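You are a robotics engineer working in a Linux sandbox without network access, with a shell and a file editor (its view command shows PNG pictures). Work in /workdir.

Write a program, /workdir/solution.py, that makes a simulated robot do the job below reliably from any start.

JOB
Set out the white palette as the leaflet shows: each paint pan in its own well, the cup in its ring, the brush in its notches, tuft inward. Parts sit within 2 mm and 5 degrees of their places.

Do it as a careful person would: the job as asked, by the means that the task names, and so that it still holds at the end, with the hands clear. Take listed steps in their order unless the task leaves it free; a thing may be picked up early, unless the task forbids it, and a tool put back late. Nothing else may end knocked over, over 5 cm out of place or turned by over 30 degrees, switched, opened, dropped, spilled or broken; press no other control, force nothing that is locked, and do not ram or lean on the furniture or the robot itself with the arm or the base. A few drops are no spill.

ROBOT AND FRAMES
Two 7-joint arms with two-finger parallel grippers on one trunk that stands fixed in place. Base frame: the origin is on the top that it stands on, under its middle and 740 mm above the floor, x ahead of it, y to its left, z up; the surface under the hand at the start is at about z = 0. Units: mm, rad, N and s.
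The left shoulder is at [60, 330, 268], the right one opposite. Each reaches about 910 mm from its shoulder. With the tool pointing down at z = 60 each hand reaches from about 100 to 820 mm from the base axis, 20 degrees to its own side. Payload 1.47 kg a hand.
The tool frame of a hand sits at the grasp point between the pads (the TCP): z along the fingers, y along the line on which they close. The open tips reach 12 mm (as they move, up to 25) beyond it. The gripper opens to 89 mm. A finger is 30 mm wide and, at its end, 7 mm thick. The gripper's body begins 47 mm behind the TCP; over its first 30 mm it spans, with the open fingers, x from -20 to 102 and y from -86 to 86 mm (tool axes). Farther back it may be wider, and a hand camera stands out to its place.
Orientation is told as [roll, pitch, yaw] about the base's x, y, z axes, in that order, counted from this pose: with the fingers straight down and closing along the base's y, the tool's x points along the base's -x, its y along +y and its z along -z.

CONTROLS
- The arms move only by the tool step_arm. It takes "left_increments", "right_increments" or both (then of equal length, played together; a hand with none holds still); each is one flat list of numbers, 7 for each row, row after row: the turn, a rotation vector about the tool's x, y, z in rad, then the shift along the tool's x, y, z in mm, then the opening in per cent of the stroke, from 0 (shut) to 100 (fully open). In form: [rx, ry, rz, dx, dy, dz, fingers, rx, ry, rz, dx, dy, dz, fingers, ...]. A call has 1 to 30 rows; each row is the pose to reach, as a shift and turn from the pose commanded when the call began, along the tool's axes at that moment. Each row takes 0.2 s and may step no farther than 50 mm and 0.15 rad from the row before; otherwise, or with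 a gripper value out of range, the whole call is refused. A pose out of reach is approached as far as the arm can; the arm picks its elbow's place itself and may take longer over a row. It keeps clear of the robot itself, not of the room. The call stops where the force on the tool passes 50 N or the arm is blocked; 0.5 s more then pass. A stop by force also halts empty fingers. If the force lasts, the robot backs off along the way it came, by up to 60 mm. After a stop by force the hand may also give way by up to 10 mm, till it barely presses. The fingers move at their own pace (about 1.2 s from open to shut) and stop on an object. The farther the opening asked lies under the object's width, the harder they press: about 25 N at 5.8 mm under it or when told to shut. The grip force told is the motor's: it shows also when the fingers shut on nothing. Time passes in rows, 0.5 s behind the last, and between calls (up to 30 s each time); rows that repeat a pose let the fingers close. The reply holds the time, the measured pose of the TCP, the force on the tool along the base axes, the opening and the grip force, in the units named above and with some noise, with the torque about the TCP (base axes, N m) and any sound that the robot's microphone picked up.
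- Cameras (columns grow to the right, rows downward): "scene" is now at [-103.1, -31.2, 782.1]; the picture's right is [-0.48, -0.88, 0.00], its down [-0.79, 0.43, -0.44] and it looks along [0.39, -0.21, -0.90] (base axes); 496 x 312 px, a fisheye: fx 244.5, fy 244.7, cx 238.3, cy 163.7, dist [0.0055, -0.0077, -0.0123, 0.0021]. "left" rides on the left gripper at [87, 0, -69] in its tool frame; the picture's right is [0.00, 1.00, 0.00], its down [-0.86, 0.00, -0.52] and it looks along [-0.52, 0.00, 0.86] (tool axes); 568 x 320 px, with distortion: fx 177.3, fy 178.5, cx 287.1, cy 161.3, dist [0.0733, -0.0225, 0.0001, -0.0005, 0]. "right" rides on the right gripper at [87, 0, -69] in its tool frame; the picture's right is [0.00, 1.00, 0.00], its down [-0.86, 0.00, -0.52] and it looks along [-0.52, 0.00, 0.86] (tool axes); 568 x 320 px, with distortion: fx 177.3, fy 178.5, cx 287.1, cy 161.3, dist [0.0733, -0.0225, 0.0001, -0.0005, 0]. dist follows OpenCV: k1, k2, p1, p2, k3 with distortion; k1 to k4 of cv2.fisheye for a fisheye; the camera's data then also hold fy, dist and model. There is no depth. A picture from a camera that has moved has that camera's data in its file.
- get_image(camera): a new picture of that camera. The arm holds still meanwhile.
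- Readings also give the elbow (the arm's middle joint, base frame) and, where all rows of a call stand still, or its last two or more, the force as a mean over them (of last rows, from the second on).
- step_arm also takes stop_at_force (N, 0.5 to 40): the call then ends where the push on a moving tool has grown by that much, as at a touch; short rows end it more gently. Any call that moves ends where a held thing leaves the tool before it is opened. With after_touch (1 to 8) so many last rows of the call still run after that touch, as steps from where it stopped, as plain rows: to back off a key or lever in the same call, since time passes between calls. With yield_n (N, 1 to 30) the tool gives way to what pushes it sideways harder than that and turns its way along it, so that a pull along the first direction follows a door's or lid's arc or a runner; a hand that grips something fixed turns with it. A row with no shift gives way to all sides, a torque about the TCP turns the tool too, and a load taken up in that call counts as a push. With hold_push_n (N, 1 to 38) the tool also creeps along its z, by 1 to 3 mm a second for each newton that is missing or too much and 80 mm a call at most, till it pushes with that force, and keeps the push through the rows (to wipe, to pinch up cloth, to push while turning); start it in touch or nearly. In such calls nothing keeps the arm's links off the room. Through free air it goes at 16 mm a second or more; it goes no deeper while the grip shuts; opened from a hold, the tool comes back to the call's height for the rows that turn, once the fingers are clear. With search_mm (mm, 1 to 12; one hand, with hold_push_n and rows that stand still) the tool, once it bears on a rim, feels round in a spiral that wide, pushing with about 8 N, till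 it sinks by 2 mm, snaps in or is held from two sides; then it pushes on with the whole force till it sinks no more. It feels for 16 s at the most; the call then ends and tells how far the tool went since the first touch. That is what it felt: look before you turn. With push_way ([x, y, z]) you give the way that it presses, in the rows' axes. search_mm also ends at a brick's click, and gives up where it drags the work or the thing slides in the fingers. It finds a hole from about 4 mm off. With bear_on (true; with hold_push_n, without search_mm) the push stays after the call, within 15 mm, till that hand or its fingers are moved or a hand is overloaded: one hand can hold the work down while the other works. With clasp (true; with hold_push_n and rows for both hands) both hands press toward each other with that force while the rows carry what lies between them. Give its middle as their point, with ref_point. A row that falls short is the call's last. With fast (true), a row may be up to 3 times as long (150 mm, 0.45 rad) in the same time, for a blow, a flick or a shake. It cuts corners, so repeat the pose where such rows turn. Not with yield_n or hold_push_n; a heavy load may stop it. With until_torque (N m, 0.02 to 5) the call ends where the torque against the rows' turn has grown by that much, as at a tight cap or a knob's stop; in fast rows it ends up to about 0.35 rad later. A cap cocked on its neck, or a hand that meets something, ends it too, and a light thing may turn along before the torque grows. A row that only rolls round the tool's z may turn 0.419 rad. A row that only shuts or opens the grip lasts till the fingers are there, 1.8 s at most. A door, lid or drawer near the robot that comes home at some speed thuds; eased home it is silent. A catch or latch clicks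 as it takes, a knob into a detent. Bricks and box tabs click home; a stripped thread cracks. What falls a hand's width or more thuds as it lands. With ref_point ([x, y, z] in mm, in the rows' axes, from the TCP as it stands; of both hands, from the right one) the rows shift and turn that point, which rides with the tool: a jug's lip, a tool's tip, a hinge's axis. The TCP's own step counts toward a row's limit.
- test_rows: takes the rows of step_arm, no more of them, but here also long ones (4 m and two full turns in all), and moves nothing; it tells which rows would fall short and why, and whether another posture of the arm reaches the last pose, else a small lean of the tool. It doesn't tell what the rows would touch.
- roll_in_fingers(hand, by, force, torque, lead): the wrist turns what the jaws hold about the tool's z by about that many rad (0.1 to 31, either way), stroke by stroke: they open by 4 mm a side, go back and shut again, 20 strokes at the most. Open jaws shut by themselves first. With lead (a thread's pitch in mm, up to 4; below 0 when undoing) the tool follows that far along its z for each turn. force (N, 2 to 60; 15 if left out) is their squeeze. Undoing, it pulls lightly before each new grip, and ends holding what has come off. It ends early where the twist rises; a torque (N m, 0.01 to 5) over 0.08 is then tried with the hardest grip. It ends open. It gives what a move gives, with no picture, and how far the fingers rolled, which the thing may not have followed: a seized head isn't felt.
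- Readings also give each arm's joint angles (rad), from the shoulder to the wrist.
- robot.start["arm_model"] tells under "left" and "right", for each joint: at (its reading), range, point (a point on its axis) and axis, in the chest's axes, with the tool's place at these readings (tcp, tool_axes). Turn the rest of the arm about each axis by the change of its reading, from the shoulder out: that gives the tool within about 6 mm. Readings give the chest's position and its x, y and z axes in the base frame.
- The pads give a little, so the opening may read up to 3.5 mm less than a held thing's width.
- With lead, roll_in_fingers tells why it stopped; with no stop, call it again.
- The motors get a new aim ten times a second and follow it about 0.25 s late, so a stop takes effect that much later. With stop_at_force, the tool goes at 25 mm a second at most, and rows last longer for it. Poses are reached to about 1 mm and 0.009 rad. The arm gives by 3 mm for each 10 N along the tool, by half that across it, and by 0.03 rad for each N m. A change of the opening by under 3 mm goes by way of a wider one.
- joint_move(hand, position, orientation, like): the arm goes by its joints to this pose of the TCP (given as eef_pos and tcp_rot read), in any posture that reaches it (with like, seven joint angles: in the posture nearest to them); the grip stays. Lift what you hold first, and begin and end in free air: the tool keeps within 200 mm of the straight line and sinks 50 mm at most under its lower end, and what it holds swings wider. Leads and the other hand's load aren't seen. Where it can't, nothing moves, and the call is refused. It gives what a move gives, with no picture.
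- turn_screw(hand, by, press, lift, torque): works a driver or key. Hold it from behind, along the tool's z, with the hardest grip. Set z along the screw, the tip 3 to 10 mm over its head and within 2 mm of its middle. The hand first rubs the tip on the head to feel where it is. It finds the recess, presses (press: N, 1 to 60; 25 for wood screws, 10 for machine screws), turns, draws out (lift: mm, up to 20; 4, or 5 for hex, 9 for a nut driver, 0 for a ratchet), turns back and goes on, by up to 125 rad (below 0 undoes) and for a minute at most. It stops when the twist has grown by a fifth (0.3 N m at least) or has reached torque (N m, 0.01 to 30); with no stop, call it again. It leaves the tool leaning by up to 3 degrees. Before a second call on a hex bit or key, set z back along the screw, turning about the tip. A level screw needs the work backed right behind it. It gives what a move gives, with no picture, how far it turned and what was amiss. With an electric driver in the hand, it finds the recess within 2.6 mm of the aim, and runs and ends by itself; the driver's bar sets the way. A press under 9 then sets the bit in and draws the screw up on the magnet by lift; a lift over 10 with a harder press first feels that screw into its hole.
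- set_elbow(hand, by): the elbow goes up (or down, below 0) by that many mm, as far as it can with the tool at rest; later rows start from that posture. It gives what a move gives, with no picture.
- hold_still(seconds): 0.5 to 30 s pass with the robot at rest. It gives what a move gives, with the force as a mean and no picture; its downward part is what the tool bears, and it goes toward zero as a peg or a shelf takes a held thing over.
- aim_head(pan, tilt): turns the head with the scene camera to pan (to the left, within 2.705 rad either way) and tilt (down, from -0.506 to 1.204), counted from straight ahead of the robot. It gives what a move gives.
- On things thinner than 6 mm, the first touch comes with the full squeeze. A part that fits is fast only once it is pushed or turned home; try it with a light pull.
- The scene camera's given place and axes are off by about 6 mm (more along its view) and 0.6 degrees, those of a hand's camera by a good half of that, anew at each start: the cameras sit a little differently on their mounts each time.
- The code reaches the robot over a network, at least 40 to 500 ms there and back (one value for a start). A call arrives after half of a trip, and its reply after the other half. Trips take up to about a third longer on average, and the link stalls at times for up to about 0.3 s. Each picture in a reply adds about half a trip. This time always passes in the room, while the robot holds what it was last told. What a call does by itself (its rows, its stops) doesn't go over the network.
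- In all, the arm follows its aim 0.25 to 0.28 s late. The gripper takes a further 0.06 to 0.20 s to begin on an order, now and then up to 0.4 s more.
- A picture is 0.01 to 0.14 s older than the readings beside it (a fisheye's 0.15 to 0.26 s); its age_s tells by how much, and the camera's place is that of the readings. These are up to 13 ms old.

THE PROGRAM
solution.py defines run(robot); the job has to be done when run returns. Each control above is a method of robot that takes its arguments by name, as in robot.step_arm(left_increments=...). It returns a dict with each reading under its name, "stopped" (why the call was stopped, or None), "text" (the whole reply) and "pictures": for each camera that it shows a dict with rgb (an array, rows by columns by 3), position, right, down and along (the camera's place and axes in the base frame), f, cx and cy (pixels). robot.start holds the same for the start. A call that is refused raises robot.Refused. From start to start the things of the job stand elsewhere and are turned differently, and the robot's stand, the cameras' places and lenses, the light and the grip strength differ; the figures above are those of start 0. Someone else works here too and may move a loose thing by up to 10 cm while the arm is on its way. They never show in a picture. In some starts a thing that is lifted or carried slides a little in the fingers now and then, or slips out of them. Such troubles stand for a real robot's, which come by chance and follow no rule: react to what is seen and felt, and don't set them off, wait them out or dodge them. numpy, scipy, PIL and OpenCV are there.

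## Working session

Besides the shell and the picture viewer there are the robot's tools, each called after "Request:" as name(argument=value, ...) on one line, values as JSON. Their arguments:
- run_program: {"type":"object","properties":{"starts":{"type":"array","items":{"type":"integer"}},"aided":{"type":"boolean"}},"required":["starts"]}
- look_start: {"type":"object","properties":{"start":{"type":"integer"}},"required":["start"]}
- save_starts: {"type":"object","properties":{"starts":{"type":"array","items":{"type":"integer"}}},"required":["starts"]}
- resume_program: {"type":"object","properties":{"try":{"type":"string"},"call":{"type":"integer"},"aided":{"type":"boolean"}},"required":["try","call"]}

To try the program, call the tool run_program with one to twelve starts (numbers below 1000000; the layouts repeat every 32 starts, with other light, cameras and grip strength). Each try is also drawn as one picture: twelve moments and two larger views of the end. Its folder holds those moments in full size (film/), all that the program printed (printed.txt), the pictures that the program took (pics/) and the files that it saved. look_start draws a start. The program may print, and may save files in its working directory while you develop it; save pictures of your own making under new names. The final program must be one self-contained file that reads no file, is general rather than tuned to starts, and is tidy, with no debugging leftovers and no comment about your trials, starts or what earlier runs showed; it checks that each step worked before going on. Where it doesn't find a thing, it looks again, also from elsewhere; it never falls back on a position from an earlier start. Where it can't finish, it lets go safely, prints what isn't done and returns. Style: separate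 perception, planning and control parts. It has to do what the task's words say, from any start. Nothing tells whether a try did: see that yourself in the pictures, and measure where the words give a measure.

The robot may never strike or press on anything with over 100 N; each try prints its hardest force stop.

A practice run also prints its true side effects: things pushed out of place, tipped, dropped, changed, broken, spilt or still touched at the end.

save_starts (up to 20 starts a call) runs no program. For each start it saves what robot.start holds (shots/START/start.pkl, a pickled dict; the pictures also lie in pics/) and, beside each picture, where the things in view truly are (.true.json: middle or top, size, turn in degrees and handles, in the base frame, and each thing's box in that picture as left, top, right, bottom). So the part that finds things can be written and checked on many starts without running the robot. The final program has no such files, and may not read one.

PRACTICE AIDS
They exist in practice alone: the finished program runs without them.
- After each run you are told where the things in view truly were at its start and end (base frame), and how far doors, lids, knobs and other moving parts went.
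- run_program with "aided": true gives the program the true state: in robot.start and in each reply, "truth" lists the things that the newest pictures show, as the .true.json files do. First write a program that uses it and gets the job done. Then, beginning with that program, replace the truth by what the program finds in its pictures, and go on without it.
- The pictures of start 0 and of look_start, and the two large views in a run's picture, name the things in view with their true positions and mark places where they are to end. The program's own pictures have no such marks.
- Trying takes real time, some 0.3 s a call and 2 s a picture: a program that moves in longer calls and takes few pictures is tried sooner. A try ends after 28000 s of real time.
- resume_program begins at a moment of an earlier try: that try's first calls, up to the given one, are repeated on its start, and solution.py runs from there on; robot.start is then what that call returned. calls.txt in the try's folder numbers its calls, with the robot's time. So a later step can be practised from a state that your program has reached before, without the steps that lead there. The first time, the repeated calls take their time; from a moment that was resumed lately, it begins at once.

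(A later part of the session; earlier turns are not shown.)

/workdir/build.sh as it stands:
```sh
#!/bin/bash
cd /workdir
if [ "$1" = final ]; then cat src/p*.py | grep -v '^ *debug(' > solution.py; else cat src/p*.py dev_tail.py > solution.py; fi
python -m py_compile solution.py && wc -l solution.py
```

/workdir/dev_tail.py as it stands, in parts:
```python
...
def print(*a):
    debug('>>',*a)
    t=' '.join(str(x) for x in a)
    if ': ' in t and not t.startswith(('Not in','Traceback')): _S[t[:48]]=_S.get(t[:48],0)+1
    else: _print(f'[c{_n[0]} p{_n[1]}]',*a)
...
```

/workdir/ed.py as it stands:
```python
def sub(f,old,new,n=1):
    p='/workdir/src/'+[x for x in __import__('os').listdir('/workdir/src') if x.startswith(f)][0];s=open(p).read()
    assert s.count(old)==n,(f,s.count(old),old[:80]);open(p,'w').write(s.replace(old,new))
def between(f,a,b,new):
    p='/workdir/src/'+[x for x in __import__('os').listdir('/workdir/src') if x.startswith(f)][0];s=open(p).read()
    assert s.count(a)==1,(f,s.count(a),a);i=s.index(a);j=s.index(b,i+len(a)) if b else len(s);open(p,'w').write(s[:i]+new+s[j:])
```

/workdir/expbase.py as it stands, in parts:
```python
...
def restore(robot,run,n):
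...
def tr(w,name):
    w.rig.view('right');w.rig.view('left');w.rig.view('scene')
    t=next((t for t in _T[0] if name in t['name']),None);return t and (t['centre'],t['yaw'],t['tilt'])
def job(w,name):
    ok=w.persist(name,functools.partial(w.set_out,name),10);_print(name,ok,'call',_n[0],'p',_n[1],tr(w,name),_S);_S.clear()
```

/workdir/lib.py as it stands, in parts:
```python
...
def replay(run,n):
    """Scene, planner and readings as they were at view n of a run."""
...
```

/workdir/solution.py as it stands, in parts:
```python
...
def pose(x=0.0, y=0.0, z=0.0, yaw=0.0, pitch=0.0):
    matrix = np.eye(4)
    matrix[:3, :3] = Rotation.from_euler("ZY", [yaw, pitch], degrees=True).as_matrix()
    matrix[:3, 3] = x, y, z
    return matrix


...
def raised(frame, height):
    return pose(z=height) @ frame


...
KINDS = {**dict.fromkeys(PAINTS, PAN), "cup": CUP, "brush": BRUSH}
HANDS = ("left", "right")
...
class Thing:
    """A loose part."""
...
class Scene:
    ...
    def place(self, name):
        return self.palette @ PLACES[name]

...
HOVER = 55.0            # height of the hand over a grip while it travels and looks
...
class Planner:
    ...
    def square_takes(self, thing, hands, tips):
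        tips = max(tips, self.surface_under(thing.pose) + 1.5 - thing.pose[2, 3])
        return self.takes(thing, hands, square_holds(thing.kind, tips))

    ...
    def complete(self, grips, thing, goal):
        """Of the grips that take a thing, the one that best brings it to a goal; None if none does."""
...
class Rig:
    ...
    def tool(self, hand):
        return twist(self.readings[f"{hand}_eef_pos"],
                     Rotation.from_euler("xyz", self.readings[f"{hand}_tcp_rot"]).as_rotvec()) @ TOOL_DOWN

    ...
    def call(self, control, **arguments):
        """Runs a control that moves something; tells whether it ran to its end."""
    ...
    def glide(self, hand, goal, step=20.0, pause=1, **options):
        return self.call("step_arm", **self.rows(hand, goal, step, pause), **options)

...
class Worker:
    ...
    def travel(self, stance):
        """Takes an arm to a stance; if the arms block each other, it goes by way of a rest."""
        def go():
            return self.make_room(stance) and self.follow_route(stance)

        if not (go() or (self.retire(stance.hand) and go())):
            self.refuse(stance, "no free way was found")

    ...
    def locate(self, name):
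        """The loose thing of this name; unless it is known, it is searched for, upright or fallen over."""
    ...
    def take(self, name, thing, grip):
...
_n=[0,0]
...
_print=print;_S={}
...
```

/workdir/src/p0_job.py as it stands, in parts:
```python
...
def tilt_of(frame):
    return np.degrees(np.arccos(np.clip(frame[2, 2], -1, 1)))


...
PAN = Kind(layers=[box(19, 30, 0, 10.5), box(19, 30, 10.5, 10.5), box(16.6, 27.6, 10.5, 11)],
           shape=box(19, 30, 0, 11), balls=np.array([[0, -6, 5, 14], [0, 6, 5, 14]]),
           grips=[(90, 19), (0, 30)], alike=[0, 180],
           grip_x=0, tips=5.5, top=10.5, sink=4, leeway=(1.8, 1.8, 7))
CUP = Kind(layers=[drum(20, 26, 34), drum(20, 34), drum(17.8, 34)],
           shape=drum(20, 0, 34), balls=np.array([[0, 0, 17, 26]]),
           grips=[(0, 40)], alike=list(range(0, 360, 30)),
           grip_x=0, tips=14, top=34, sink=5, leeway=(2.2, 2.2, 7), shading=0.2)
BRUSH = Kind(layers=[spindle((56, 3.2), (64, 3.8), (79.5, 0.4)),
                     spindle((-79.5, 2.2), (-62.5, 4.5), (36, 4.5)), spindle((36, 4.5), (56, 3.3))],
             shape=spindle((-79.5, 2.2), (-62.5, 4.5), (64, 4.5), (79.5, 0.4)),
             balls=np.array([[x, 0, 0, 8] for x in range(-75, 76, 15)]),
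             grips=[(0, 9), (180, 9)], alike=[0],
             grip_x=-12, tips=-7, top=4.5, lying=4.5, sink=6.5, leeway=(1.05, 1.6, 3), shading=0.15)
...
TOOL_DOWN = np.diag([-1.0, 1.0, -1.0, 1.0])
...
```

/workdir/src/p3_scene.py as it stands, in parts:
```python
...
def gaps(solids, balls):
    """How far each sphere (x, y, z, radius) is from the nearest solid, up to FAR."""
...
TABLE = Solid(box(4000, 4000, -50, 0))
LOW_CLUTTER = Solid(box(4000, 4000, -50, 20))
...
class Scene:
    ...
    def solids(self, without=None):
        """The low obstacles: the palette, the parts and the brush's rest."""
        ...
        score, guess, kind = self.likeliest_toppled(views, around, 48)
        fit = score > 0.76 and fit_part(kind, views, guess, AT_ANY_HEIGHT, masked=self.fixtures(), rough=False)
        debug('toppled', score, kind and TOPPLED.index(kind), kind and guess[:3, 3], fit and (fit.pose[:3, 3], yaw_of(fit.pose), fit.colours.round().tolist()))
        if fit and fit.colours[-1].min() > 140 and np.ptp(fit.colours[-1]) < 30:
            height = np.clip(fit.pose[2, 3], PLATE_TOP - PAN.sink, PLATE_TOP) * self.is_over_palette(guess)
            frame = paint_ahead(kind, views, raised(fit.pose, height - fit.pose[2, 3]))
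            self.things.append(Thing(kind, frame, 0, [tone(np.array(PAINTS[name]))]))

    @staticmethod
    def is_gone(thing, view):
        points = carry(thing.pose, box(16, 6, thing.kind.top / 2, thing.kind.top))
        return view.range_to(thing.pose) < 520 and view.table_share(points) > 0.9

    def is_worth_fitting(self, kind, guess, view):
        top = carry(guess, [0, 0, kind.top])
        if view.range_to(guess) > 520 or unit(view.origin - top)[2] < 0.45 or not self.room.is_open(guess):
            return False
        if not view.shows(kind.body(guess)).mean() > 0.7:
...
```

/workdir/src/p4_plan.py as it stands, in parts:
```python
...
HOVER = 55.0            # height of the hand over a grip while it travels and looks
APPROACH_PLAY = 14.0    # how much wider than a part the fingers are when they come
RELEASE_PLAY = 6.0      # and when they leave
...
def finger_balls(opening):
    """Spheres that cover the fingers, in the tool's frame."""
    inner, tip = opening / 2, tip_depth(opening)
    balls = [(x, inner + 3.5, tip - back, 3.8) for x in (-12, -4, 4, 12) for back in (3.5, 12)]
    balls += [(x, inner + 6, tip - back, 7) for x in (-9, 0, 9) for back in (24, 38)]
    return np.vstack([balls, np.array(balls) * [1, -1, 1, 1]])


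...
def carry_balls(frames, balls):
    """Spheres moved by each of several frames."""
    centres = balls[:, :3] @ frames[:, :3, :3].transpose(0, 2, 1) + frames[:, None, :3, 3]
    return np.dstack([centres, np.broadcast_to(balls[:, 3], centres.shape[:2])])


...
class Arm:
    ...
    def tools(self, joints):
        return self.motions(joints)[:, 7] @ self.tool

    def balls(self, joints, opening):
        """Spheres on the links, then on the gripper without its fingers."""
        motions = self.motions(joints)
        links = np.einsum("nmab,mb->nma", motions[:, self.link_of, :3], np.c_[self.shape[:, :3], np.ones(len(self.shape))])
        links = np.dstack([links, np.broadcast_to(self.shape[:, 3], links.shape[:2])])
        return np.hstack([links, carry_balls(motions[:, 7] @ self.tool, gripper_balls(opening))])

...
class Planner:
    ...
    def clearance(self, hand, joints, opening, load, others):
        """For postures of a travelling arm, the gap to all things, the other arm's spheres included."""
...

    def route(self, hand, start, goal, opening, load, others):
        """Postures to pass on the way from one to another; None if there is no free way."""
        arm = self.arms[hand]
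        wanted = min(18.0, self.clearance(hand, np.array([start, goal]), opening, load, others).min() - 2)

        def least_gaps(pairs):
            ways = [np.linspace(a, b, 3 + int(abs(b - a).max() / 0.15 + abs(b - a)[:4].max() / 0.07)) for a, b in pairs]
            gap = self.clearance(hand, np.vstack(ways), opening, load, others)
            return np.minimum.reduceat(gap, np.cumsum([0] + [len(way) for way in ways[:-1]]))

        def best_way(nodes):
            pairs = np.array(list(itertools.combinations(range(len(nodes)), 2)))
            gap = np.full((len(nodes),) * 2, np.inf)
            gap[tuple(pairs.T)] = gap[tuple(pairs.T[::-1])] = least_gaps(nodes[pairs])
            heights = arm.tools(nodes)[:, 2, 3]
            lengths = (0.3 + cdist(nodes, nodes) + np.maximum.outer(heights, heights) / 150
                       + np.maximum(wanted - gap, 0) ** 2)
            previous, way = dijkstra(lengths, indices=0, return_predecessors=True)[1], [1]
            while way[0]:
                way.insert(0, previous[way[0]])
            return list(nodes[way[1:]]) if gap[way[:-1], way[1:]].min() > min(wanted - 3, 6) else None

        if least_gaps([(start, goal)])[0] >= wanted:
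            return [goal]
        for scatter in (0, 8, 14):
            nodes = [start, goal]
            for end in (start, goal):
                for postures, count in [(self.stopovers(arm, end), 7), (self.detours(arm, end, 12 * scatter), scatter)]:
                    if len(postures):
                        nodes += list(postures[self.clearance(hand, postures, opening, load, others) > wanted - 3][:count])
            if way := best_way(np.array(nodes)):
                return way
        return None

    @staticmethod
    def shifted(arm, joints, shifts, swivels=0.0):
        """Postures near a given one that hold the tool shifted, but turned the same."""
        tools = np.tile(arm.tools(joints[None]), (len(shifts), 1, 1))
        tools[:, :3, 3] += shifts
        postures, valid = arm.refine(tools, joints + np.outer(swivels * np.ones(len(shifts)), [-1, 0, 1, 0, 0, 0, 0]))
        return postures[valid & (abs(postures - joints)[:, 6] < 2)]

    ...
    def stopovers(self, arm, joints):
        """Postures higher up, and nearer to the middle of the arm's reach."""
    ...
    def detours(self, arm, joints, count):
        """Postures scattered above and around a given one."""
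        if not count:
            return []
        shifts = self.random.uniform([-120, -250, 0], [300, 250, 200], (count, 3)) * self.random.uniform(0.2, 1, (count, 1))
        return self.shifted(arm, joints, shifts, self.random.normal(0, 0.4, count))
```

Request:
resume_program(try="028_start6", call=442, aided=true)

```text
start 6: the program ran to its end; ended at 1082 s after 110 calls; force stops 1, the hardest at 50 N; side effects: none; picture: runs/029_start6/film.png
truly, at the start (base frame, mm): watercolour palette middle [276.0, 105.0, 15.0], turned 91.0 degrees; yellow paint pan middle [333.0, 485.0, 6.0], turned 57.0 degrees; orange paint pan middle [304.0, -76.0, 6.0], turned 116.0 degrees; red paint pan middle [263.0, -162.0, 6.0], turned 84.0 degrees; pink paint pan middle [153.0, 21.0, 6.0], turned 139.0 degrees; purple paint pan middle [433.0, -274.0, 6.0], turned -177.0 degrees; blue paint pan middle [357.0, -335.0, 6.0], turned -31.0 degrees; teal paint pan middle [213.0, -325.0, 6.0], turned -40.0 degrees; green paint pan middle [245.0, -85.0, 6.0], turned -77.0 degrees; beige paint pan middle [288.0, 396.0, 6.0], turned -3.0 degrees; brown paint pan middle [467.0, 369.0, 6.0], turned 95.0 degrees; grey paint pan middle [264.0, 339.0, 6.0], turned -118.0 degrees; black paint pan middle [188.0, -214.0, 6.0], turned -110.0 degrees; small water cup middle [222.0, 453.0, 17.0], turned 99.0 degrees; watercolour brush middle [366.0, -175.0, 15.0], turned 14.0 degrees; palette leaflet middle [546.0, 71.0, 133.0], turned -95.0 degrees
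truly, at the end (base frame, mm): watercolour palette middle [340.0, 103.0, 15.0], turned 87.0 degrees; yellow paint pan middle [333.0, -9.0, 18.0], turned 87.0 degrees; orange paint pan middle [335.0, 24.0, 18.0], turned -93.0 degrees; red paint pan middle [337.0, 57.0, 18.0], turned 87.0 degrees; pink paint pan middle [339.0, 90.0, 18.0], turned -93.0 degrees; purple paint pan middle [340.0, 122.0, 18.0], turned 87.0 degrees; blue paint pan middle [342.0, 156.0, 18.0], turned -93.0 degrees; teal paint pan middle [383.0, -12.0, 18.0], turned 87.0 degrees; green paint pan middle [385.0, 21.0, 18.0], turned 87.0 degrees; beige paint pan middle [386.0, 54.0, 18.0], turned 87.0 degrees; grey paint pan middle [264.0, 339.0, 6.0], turned -118.0 degrees; black paint pan middle [188.0, -214.0, 6.0], turned -110.0 degrees; small water cup middle [222.0, 453.0, 17.0], turned 99.0 degrees; watercolour brush middle [366.0, -175.0, 15.0], turned 14.0 degrees; palette leaflet middle [548.0, 70.0, 133.0], turned -95.0 degrees; brush rest middle [369.0, -189.0, 9.0], turned -76.0 degrees
beige True call 107 p 17 ([386.0, 54.0, 18.0], 87.0, 0) {'beige: the fingers did not close on it': 1, 'beige: the arm did not get through': 1}
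```

```bash
cd /workdir && cut -c1-230 runs/029_start6/debug.txt | grep -v "POSTURE\|press\|lower" | head -30; cut -c1-135 runs/029_start6/moves.txt | sed -n 8,42p | sed 's/ q\[.*//'
```

```text
[c12 p4] toppled 1.0 1 [441. 105.   0.] (array([441.4, 104. ,  -0.4]), np.float64(5.91920234213977), [[55.0, 57.0, 49.0], [194.0, 197.0, 196.0]])
[c12 p4] TAKE beige [441.4 104.    0. ] -174 left w 32.0 lean 55 cost 11.7 1.2 things 6
[c21 p5] >> beige: the fingers did not close on it
[c43 p10] toppled 1.0 1 [445.4  90.    0. ] (array([446.7,  90.3,  -0.6]), np.float64(-5.334695737449325), [[69.0, 68.0, 54.0], [189.0, 188.0, 185.0]])
[c43 p10] TAKE beige [446.7  90.3   0. ] 175 right w 30.0 lean 62 cost 12.6 2.0 things 6
[c57 p11] REFUSED joint_move it found no way there; nothing [197.9 100.   89.2] [0.88, 0.67, 0.0, 1.74, 0.75, 1.6, -2.6]
[c58 p11] STOP joint_move right [267.0, 2.0, 57.9] stopped (right hand): the force on the tool passed its limit at 50 N (the readings are from after the stop); the command
[c58 p11] >> beige: the arm did not get through
[c65 p12] TAKE beige [179.4  19.9   0. ] 0 right w 30 lean 25 cost 5.9 3.3 things 6
[c82 p14] TAKE beige [180.4 -99.9   0. ] 0 left w 30 lean 0 cost 0.2 0.9 things 6
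[c99 p16] seat beige (0, 0)
[c107 p17] fit beige 1 (array([0. , 0.1, 0. ]), array([0.1, 1.6]), 0.89, True, [[90, 90, 89], [159, 159, 162], [168, 144, 102]])
[c11 p3] t897.4 joint_move left [407.0, 127.1, 148.6] w0.0 F[-0.3, -0.1, -0.2]
[c13 p4] t904.3 step_arm left [407.1, 127.2, 148.5] w46.3 F[0.4, 0.4, 0.1]
[c14 p4] t906.8 joint_move left [417.2, 156.2, 110.2] w45.9 F[0.4, 0.3, -0.2]
[c15 p4] t909.2 joint_move left [426.8, 106.7, 94.6] w46.4 F[-0.1, 0.3, -0.4]
[c18 p5] t913.0 step_arm left [426.9, 105.2, 50.9] w46.0 F[1.1, -0.6, 0.6]
[c19 p5] t914.6 step_arm left [425.3, 106.0, 39.1] w46.0 F[0.4, -0.9, -0.9]
[c20 p5] t916.7 step_arm left [425.3, 106.1, 39.1] w0.0 F[1.5, -0.4, -0.1]
[c21 p5] t918.8 step_arm left [425.2, 106.1, 39.1] w45.7 F[-0.6, 0.6, 0.5]
[c22 p5] t920.7 step_arm left [425.5, 106.4, 91.0] w45.7 F[-0.2, 0.3, 0.6]
[c23 p5] t922.4 joint_move left [424.9, 107.1, 120.0] w45.7 F[0.4, -0.9, -0.4]
[c24 p5] t924.2 joint_move left [450.5, 97.9, 158.8] w45.7 F[0.0, -0.7, 0.9]
[c25 p5] t926.0 joint_move left [407.8, 84.4, 155.9] w45.7 F[0.3, 0.3, -0.1]
[c27 p6] t928.9 joint_move left [316.2, 74.9, 156.4] w45.7 F[0.3, -0.1, 0.5]
[c29 p7] t931.5 joint_move left [389.5, 220.2, 261.5] w45.7 F[-1.3, 0.0, 0.1]
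[c30 p7] t933.5 joint_move left [360.6, 330.1, 370.4] w45.7 F[0.4, 0.0, 0.7]
[c31 p7] t937.0 joint_move right [189.4, -615.8, 321.8] w36.0 F[-0.1, 0.1, 1.2]
[c32 p7] t938.8 joint_move right [345.8, -472.8, 271.9] w36.0 F[-1.2, 0.6, -0.3]
[c33 p7] t940.7 joint_move right [371.3, -262.1, 222.6] w36.0 F[0.0, -0.5, -0.3]
[c34 p7] t942.5 joint_move right [254.7, -89.4, 174.6] w36.0 F[0.2, -0.5, 0.5]
[c35 p7] t944.6 joint_move right [335.9, 9.4, 187.2] w36.0 F[0.0, 0.4, 0.3]
[c36 p7] t946.2 joint_move right [412.1, 103.6, 144.2] w36.0 F[0.0, -1.0, 0.3]
[c38 p8] t950.7 joint_move right [435.5, 101.4, 147.7] w36.0 F[0.4, 0.7, 0.1]
[c40 p9] t955.3 joint_move right [263.0, -95.6, 177.4] w36.0 F[0.4, 0.0, -0.3]
[c41 p9] t956.8 joint_move right [351.5, 16.2, 192.4] w36.0 F[0.3, 0.2, 1.1]
[c42 p9] t959.1 joint_move right [438.8, 107.9, 147.9] w36.0 F[-0.1, 0.2, -0.4]
[c44 p10] t963.9 step_arm right [438.7, 107.9, 147.9] w44.1 F[0.7, 0.3, 0.5]
[c45 p10] t965.8 joint_move right [351.0, 14.9, 193.4] w44.1 F[0.2, -0.3, 0.7]
[c46 p10] t968.1 joint_move right [263.4, -95.3, 178.4] w44.1 F[0.2, 1.4, -0.3]
[c47 p10] t970.5 joint_move right [375.2, -29.6, 155.9] w44.1 F[0.1, -0.2, 1.2]
[c48 p10] t972.1 joint_move right [428.6, 91.9, 88.8] w44.1 F[0.0, 0.0, 1.1]
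[c51 p11] t975.7 step_arm right [428.7, 92.6, 46.9] w44.1 F[0.1, -1.4, -0.5]
[c52 p11] t977.4 step_arm right [428.3, 92.7, 33.7] w44.1 F[-0.4, -0.1, 0.7]
[c53 p11] t979.3 step_arm right [428.3, 92.7, 33.9] w29.8 F[0.2, -0.1, -0.6]
[c54 p11] t980.8 step_arm right [428.4, 91.9, 88.8] w29.8 F[0.3, 0.2, 0.5]
[c55 p11] t982.9 joint_move right [428.7, 91.3, 198.8] w29.8 F[-0.1, -0.7, -0.2]
```

```bash
cd /workdir && cut -c1-200 runs/029_start6/moves.txt | sed -n 42,52p | cut -c1-170; grep -h "STOP joint_move" runs/029_start6/debug.txt | cut -c1-400; sed -n 57,59p runs/029_start6/calls.txt | cut -c1-300; ls runs/029_start6/film | head -20; grep -h "dq" runs/02[48]_start*/moves.txt | grep joint_move | sed 's/.*dq//' | cut -c1-4 | sort -n | awk '{a[NR]=$1} END{print NR, a[int(NR*.5)], a[int(NR*.99)], a[int(NR*.999)], a[NR]}'
```

```text
[c55 p11] t982.9 joint_move right [428.7, 91.3, 198.8] w29.8 F[-0.1, -0.7, -0.2] q[1.103, 0.23, 0.058, 2.119, -1.407, 1.028, 2.222] dq0.03  
[c56 p11] t986.8 joint_move right [335.6, -16.3, 72.2] w29.8 F[-0.2, 0.4, -0.2] q[0.979, 0.452, 0.04, 1.925, -0.335, 1.318, -0.187] dq0.03  
[c58 p11] t989.2 joint_move right [267.0, 2.0, 57.9] w29.8 F[1.0, -0.3, -0.6] q[0.88, 0.454, 0.061, 1.96, 0.113, 1.309, -1.206] dq0.19 stopped (right hand): the force on 
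[c59 p11] t990.7 step_arm right [266.9, 1.6, 90.1] w29.8 F[-1.2, 0.3, -0.2] q[0.873, 0.394, 0.068, 1.946, 0.112, 1.384, -1.194] dq0.00  
[c60 p11] t993.8 joint_move right [198.5, 20.6, 88.1] w29.8 F[0.3, -0.4, -0.3] q[0.726, 0.513, 0.058, 2.004, 0.651, 1.541, -2.704] dq0.06  
[c62 p12] t998.3 step_arm right [197.5, 19.4, 42.9] w29.8 F[0.1, -1.0, 1.1] q[0.723, 0.625, 0.068, 1.984, 0.648, 1.47, -2.742] dq0.00  
[c63 p12] t1000.6 step_arm right [197.8, 20.0, 33.5] w29.8 F[-0.3, -0.4, 0.8] q[0.719, 0.653, 0.073, 1.969, 0.644, 1.459, -2.758] dq0.00 stopped in row 8 (right hand): th
[c64 p12] t1002.1 step_arm right [197.7, 20.0, 33.5] w35.8 F[-0.9, -0.6, 0.0] q[0.721, 0.653, 0.073, 1.969, 0.644, 1.459, -2.758] dq0.00  
[c65 p12] t1004.0 step_arm right [198.3, 19.7, 88.5] w35.8 F[-0.3, -0.4, 1.1] q[0.698, 0.522, 0.087, 1.995, 0.635, 1.545, -2.697] dq0.00  
[c66 p12] t1005.9 step_arm right [198.3, 19.7, 88.2] w44.0 F[-0.3, -0.1, 0.2] q[0.698, 0.524, 0.087, 1.995, 0.637, 1.545, -2.697] dq0.00  
[c67 p12] t1008.8 joint_move right [192.7, 16.3, 77.1] w44.0 F[0.0, -0.3, 0.3] q[0.853, 0.314, 0.047, 2.183, 0.546, 1.253, -1.002] dq0.00  
[c58 p11] STOP joint_move right [267.0, 2.0, 57.9] stopped (right hand): the force on the tool passed its limit at 50 N (the readings are from after the stop); the command
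57 138.1 s joint_move
58 141.3 s joint_move
59 141.6 s get_image
00_0s.png
01_37s.png
02_68s.png
03_141s.png
04_204s.png
05_287s.png
06_357s.png
07_496s.png
08_684s.png
09_894s.png
10_994s.png
11_1082s.png
1976 0.02 0.20 0.65 1.65
```

```bash
cd /workdir && cat > t45.py <<'E'
from lib import *
L,sc,P=replay('028_start6',84);sc.things=[t for t in sc.things if t.kind in(PAN,CUP,BRUSH)]
arm=P.arms['right'];o=P.arms['left'].balls(np.array([[0,-.59,0,2.16,0,1.57,0]]),45)
q55=np.array([1.103,0.23,0.058,2.119,-1.407,1.028,2.222]);q56=np.array([0.979,0.452,0.04,1.925,-0.335,1.318,-0.187]);g=np.array([0.88,0.67,0.0,1.74,0.75,1.6,-2.6]);q58=np.array([0.88,0.454,0.061,1.96,0.113,1.309,-1.206])
Q=np.vstack([np.linspace(q55,q56,5),np.linspace(q56,g,9)[1:],q58])
load=np.array([[0,0,25,19.]])
c=P.clearance('right',Q,30,load,o);T=arm.tools(Q);B=arm.balls(Q,30)
for q,cc,t,b in zip(Q,c,T,B):
    ends=carry_balls(t[None],np.vstack([finger_balls(30)[::2],load]))
    print(t[:3,3].round(),round(tilt_of(t@TOOL_DOWN)),'clr',round(cc,1),'low',gaps(sc.solids(),b[None]).min().round(1),'table',gaps([TABLE],b[None,6:]).min().round(1),'ends',gaps(sc.solids(),ends).min().round(1),gaps([LOW_CLUTTER],ends).min().round(1))
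E
python t45.py
```

```text
[428.  91. 199.] 62 clr 37.3 low 80.0 table 80.0 ends 80.0 80.0
[428.  50. 163.] 53 clr 24.8 low 80.0 table 80.0 ends 80.0 80.0
[410.  15. 127.] 45 clr 26.3 low 80.0 table 80.0 ends 67.7 70.7
[378.  -8.  96.] 39 clr 34.5 low 68.4 table 80.0 ends 34.5 37.5
[336. -16.  73.] 35 clr 10.1 low 37.5 table 60.5 ends 10.1 13.0
[313. -14.  64.] 35 clr 4.8 low 27.8 table 53.3 ends 8.8 4.8
[290.  -8.  59.] 36 clr -0.2 low 31.8 table 57.0 ends 2.6 -0.2
[267.   2.  57.] 39 clr -2.0 low 25.1 table 50.8 ends 8.2 -2.0
[247.  16.  57.] 42 clr -0.4 low 23.4 table 47.4 ends 22.3 -0.4
[229.  34.  61.] 46 clr 4.6 low 23.9 table 49.8 ends 37.4 4.6
[214.  55.  68.] 51 clr 12.9 low 38.8 table 58.0 ends 55.1 12.9
[203.  77.  77.] 57 clr 24.2 low 60.5 table 71.4 ends 73.4 24.2
[197. 102.  89.] 62 clr 38.4 low 68.1 table 80.0 ends 80.0 38.4
[268.   2.  58.] 34 clr -1.8 low 28.6 table 54.8 ends 9.6 -1.8
```

```bash
cd /workdir && cat > e7.py <<'E'
from ed import *
between('p4','    def route(self, hand, start, goal','    @staticmethod\n    def shifted(','''    def route(self, hand, start, goal, opening, load, others):
        """Postures to pass on the way from one to another; None if there is no free way."""
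        arm, ends = self.arms[hand], np.array([start, goal])
        end_gaps = self.clearance(hand, ends, opening, load, others)

        def shortfalls(postures):
            """How much postures lack of a safe gap; only near its ends may the way be as tight as they are."""
            wanted = np.minimum((end_gaps - 2 + 20 * cdist(postures, ends, "chebyshev")).min(axis=1), SAFE_GAP)
            gap = self.clearance(hand, postures, opening, load, others)
            return np.where(gap < np.minimum(wanted - 3, 7), np.inf, np.maximum(wanted - gap, 0))

        def worst_shortfalls(legs):
            ways = [np.linspace(a, b, 3 + int(abs(b - a).max() / 0.15 + abs(b - a)[:4].max() / 0.07)) for a, b in legs]
            return np.maximum.reduceat(shortfalls(np.vstack(ways)), np.cumsum([0] + [len(way) for way in ways[:-1]]))

        def best_way(nodes):
            heights = arm.tools(nodes)[:, 2, 3]
            lengths = np.triu(0.3 + cdist(nodes, nodes) + np.maximum.outer(heights, heights) / 150, 1)
            legs = np.argwhere(lengths)
            lengths[tuple(legs.T)] += worst_shortfalls(nodes[legs]) ** 2
            totals, previous = dijkstra(lengths, directed=False, indices=0, return_predecessors=True)
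            way = [1]
            while totals[1] < np.inf and previous[way[0]]:
                way.insert(0, previous[way[0]])
            return list(nodes[way]) if totals[1] < np.inf else None

        if not worst_shortfalls([ends])[0]:
            return [goal]
        for scatter in (0, 8, 14):
            nodes = [start, goal]
            for end in ends:
                for postures, count in [(self.stopovers(arm, end), 7), (self.detours(arm, end, 12 * scatter), scatter)]:
                    nodes += list(postures[shortfalls(postures) < 3][:count]) if len(postures) else []
            if way := best_way(np.array(nodes)):
                return way
        return None

''')
sub('p4','APPROACH_PLAY = 14.0','SAFE_GAP = 18.0         # that a travelling arm keeps from all things\nAPPROACH_PLAY = 14.0')
E
python e7.py && nproc && (for g in "0 1 2 3" "4 5 6 7" "8 9 10 11" "12 13 14 15"; do OMP_NUM_THREADS=1 python t_plan.py $g > v/tp_${g%% *}.txt 2>&1 & done; wait; cat v/tp_0.txt v/tp_4.txt v/tp_8.txt v/tp_12.txt | cut -c1-330)
```

```text
2
0 | ['l', 'r'] | 13 | 27 | s | 57
1 | ['l', 'r'] | 14 | 25 | s | 266 | pink RELAY [140. 286.] r w30 l62 c9.7+1.3
2 | ['l'] | 14 | 19 | s | 63 | yellow  [355. 580.] l w30 l25 c3.5+1.1 | orange  [338. 812.] l w30 l25 c3.1+1.1 | red  [115. 217.] l w30 l25 c4.5+0.7 | beige  [473. 743.] l w19 l62 c9.7+4.4 | brush RELAY [416. 248.] r w9 l25 c3.6+0.3
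3 | ['l', 'r'] | 13 | 20 | s | 65
4 | ['l', 'r'] | 14 | 32 | s | 268 | yellow RELAY [151. 287.] r w31 l62 c9.1+0.8 | red  [420.  31.] r w30 l0 c5.8+0.4
5 | ['l', 'r'] | 14 | 27 | s | 462 | red  [ 147. -265.] l w19 l32 c5.4+1.4 | cup  [ 38. 205.] l w40 l25 c4.6+0.2
6 | ['l', 'r'] | 14 | 29 | s | 72 | brown  [467. 369.] l w30 l25 c4.2+0.6
7 | ['l', 'r'] | 14 | 14 | s | 292 | yellow  [174. 418.] l w19 l35 c4.4+2.5 | teal  [ 107. -193.] r w30 l25 c4.7+1.6 | green  [268. -27.] l w30 l25 c3.4+1.2
8 | ['l'] | 14 | 12 | s | 154 | green  [181. 314.] l w19 l25 c4.7+1.4
9 | ['l', 'r'] | 14 | 24 | s | 273 | red  [ 149. -256.] l w30 l25 c4.3+0.6
10 | ['l', 'r'] | 11 | 34 | s | 182 | beige  [ 90. 189.] r w19 l12 c2.7+1.3
11 | ['l'] | 14 | 12 | s | 251 | purple  [198. 356.] l w30 l25 c5.5+0.6 | green  [124. 416.] l w30 l32 c5.6+1.0
12 | ['l', 'r'] | 13 | 47 | s | 74
13 | ['l', 'r'] | 13 | 19 | s | 65 | teal  [ 470. -250.] r w30 l12 c6.2+0.4
14 | ['l', 'r'] | 13 | 21 | s | 270
15 | ['l', 'r'] | 14 | 13 | s | 274 | brown  [157. 301.] r w30 l55 c5.8+1.3 | cup  [502. 285.] l w40 l12 c6.3+0.2
```

```bash
cd /workdir && grep "TAKE cup\|TAKE brush" runs/028_start13/debug.txt | cut -c1-100; cat >> expbase.py <<'E'
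def drop(w,name,at,height,way=(40,0,0),yaw=None):
    sc=w.scene;P=w.planner;rig=w.rig;kind=KINDS[name]
    if name in sc.seated:
        sc.seated.remove(name);sc.things.append(Thing(kind,sc.place(name),0,[np.zeros(3)]))
    for _ in range(3):
        th=w.locate(name);goal=sc.palette@at;goal[2,3]=height
        g=P.complete(P.square_takes(th,HANDS,kind.tips if kind is not BRUSH else -3),th,raised(goal,-HOVER) if height>HOVER+15 else goal)
        try: w.take(name,th,g);break
        except Setback as e: _print('retry',e)
    h=g.take.hand;w.travel(g.put);rig.loads[h]=None;rig.fingers[h]=g.width+16
    rig.glide(h,pose(*way)@rig.tool(h),max(norm(way),1)/3,1);rig.last_known[name]=rig.tool(h);rig.call('hold_still',seconds=1.5)
    _print('dropped',name,'call',_n[0],'p',_n[1],tr(w,name if name!='brush' else 'colour brush'))
E
cat > exp8.py <<'E'
def run(robot):
    w=restore(robot,'028_start13',62);sc=w.scene;P=w.planner
    try:
        for at,hh,way in [(pose(-20,-150),75,(0,-120,0)),(pose(-30,-25),90,(0,0,0)),(pose(20,-60),90,(0,100,0)),(pose(150,-20),120,(0,120,0))]:
            drop(w,'cup',at,hh,way);job(w,'cup')
    except Exception: _print(traceback.format_exc()[-500:])
E
./build.sh; cat expbase.py exp8.py >> solution.py
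```

```text
[c376 p62] TAKE cup [429.4 349.3   0. ] 0 left w 40 lean 0 cost 0.1 0.2 things 2
[c395 p65] TAKE brush [ 379.1 -230.7   15. ] 80 left w 9 lean 0 cost 0.1 0.2 things 1
2263 solution.py
```

```bash
cd /workdir && ls && wc -l src/*.py && cat build.sh && cat expbase.py && cat exp8.py
```

```text
__pycache__
ba0.py
ba1.py
ba2.py
base_explore.py
build.sh
cam.py
col0.py
dev_tail.py
dump.py
e1.py
e10.py
e11.py
e2.py
e3.py
e4.py
e5.py
e6.py
e7.py
e8.py
e9.py
ed.py
exp1.py
exp2.py
exp3.py
exp4.py
exp5.py
exp6.py
exp7.py
exp8.py
expbase.py
leaf.py
lib.py
logm.py
mont.py
old_explore7.py
pics
rep.py
runs
s1.pkl
s2.pkl
shots
solution.py
sph.py
src
src_bak1
src_bak2
src_bak3
src_bak4
start0
t1.py
t10.py
t11.py
t12.py
t13.py
t14.py
t15.py
t16.py
t17.py
t18.py
t19.py
t2.py
t20.py
t21.py
t22.py
t23.py
t24.py
t25.py
t26.py
t27.py
t28.py
t29.py
t3.py
t30.py
t31.py
t32.py
t4.py
t40.py
t41.py
t42.py
t43.py
t44.py
t45.py
t5.py
t6.py
t7.py
t8.py
t9.py
t_det.py
t_pal.py
t_plan.py
t_room.py
tones.pkl
v
x0.pkl
   189 src/p0_job.py
   386 src/p1_see.py
   128 src/p2_palette.py
   360 src/p3_scene.py
   525 src/p4_plan.py
   620 src/p5_control.py
  2208 total
#!/bin/bash
cd /workdir
if [ "$1" = final ]; then cat src/p*.py | grep -v '^ *debug(' > solution.py; else cat src/p*.py dev_tail.py > solution.py; fi
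python -m py_compile solution.py && wc -l solution.py
LIMIT=3000
def restore(robot,run,n):
    d=pickle.load(open(f'/workdir/shots/{int(run.split("start")[1])%32}/start.pkl','rb'))
    r=Rec(robot);r.start={**d,**{k:v for k,v in robot.start.items() if k!='pictures'}};w=_W[0]=Worker(r)
    L=[]
    with open(f'/workdir/runs/{run}/views.pkl','rb') as f:
        while len(L)<=n: L.append(pickle.load(f))
    sc=w.scene
    for l in L:
        h=l['cam']
        if h=='scene': sc.room.add(View(l['pic']));continue
        w.rig.lenses[h][:]=l['lens'];w.rig.readings=l['last'];sc.room.add(View(l['pic'],l['lens'],w.rig.tool(h),l['last'][h+'_gripper_width']))
    w.rig.readings=r.start;sc.seated=set(l['seated'])
    sc.things=[Thing(dict(zip(['pan','cup','brush','up','side','end'],[PAN,CUP,BRUSH]+TOPPLED))[k],p,0,t) for k,p,t in l['things']];sc.rest=next((t.pose for t in sc.things if t.kind is BRUSH),None)
    for t in sc.things: sc.room.flat|=sc.room.grid.footprint(t.body,10)
    sc.move_palette(l['palette']);w.calibrated=list(HANDS)
    for h in HANDS: w.rig.fingers[h]=w.rig.opening(h)
    return w
def tr(w,name):
    w.rig.view('right');w.rig.view('left');w.rig.view('scene')
    t=next((t for t in _T[0] if name in t['name']),None);return t and (t['centre'],t['yaw'],t['tilt'])
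def job(w,name):
    ok=w.persist(name,functools.partial(w.set_out,name),10);_print(name,ok,'call',_n[0],'p',_n[1],tr(w,name),_S);_S.clear()
def drop(w,name,at,height,way=(40,0,0),yaw=None):
    sc=w.scene;P=w.planner;rig=w.rig;kind=KINDS[name]
    if name in sc.seated:
        sc.seated.remove(name);sc.things.append(Thing(kind,sc.place(name),0,[np.zeros(3)]))
    for _ in range(3):
        th=w.locate(name);goal=sc.palette@at;goal[2,3]=height
        g=P.complete(P.square_takes(th,HANDS,kind.tips if kind is not BRUSH else -3),th,raised(goal,-HOVER) if height>HOVER+15 else goal)
        try: w.take(name,th,g);break
        except Setback as e: _print('retry',e)
    h=g.take.hand;w.travel(g.put);rig.loads[h]=None;rig.fingers[h]=g.width+16
    rig.glide(h,pose(*way)@rig.tool(h),max(norm(way),1)/3,1);rig.last_known[name]=rig.tool(h);rig.call('hold_still',seconds=1.5)
    _print('dropped',name,'call',_n[0],'p',_n[1],tr(w,name if name!='brush' else 'colour brush'))
def run(robot):
    w=restore(robot,'028_start13',62);sc=w.scene;P=w.planner
    try:
        for at,hh,way in [(pose(-20,-150),75,(0,-120,0)),(pose(-30,-25),90,(0,0,0)),(pose(20,-60),90,(0,100,0)),(pose(150,-20),120,(0,120,0))]:
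            drop(w,'cup',at,hh,way);job(w,'cup')
    except Exception: _print(traceback.format_exc()[-500:])
```

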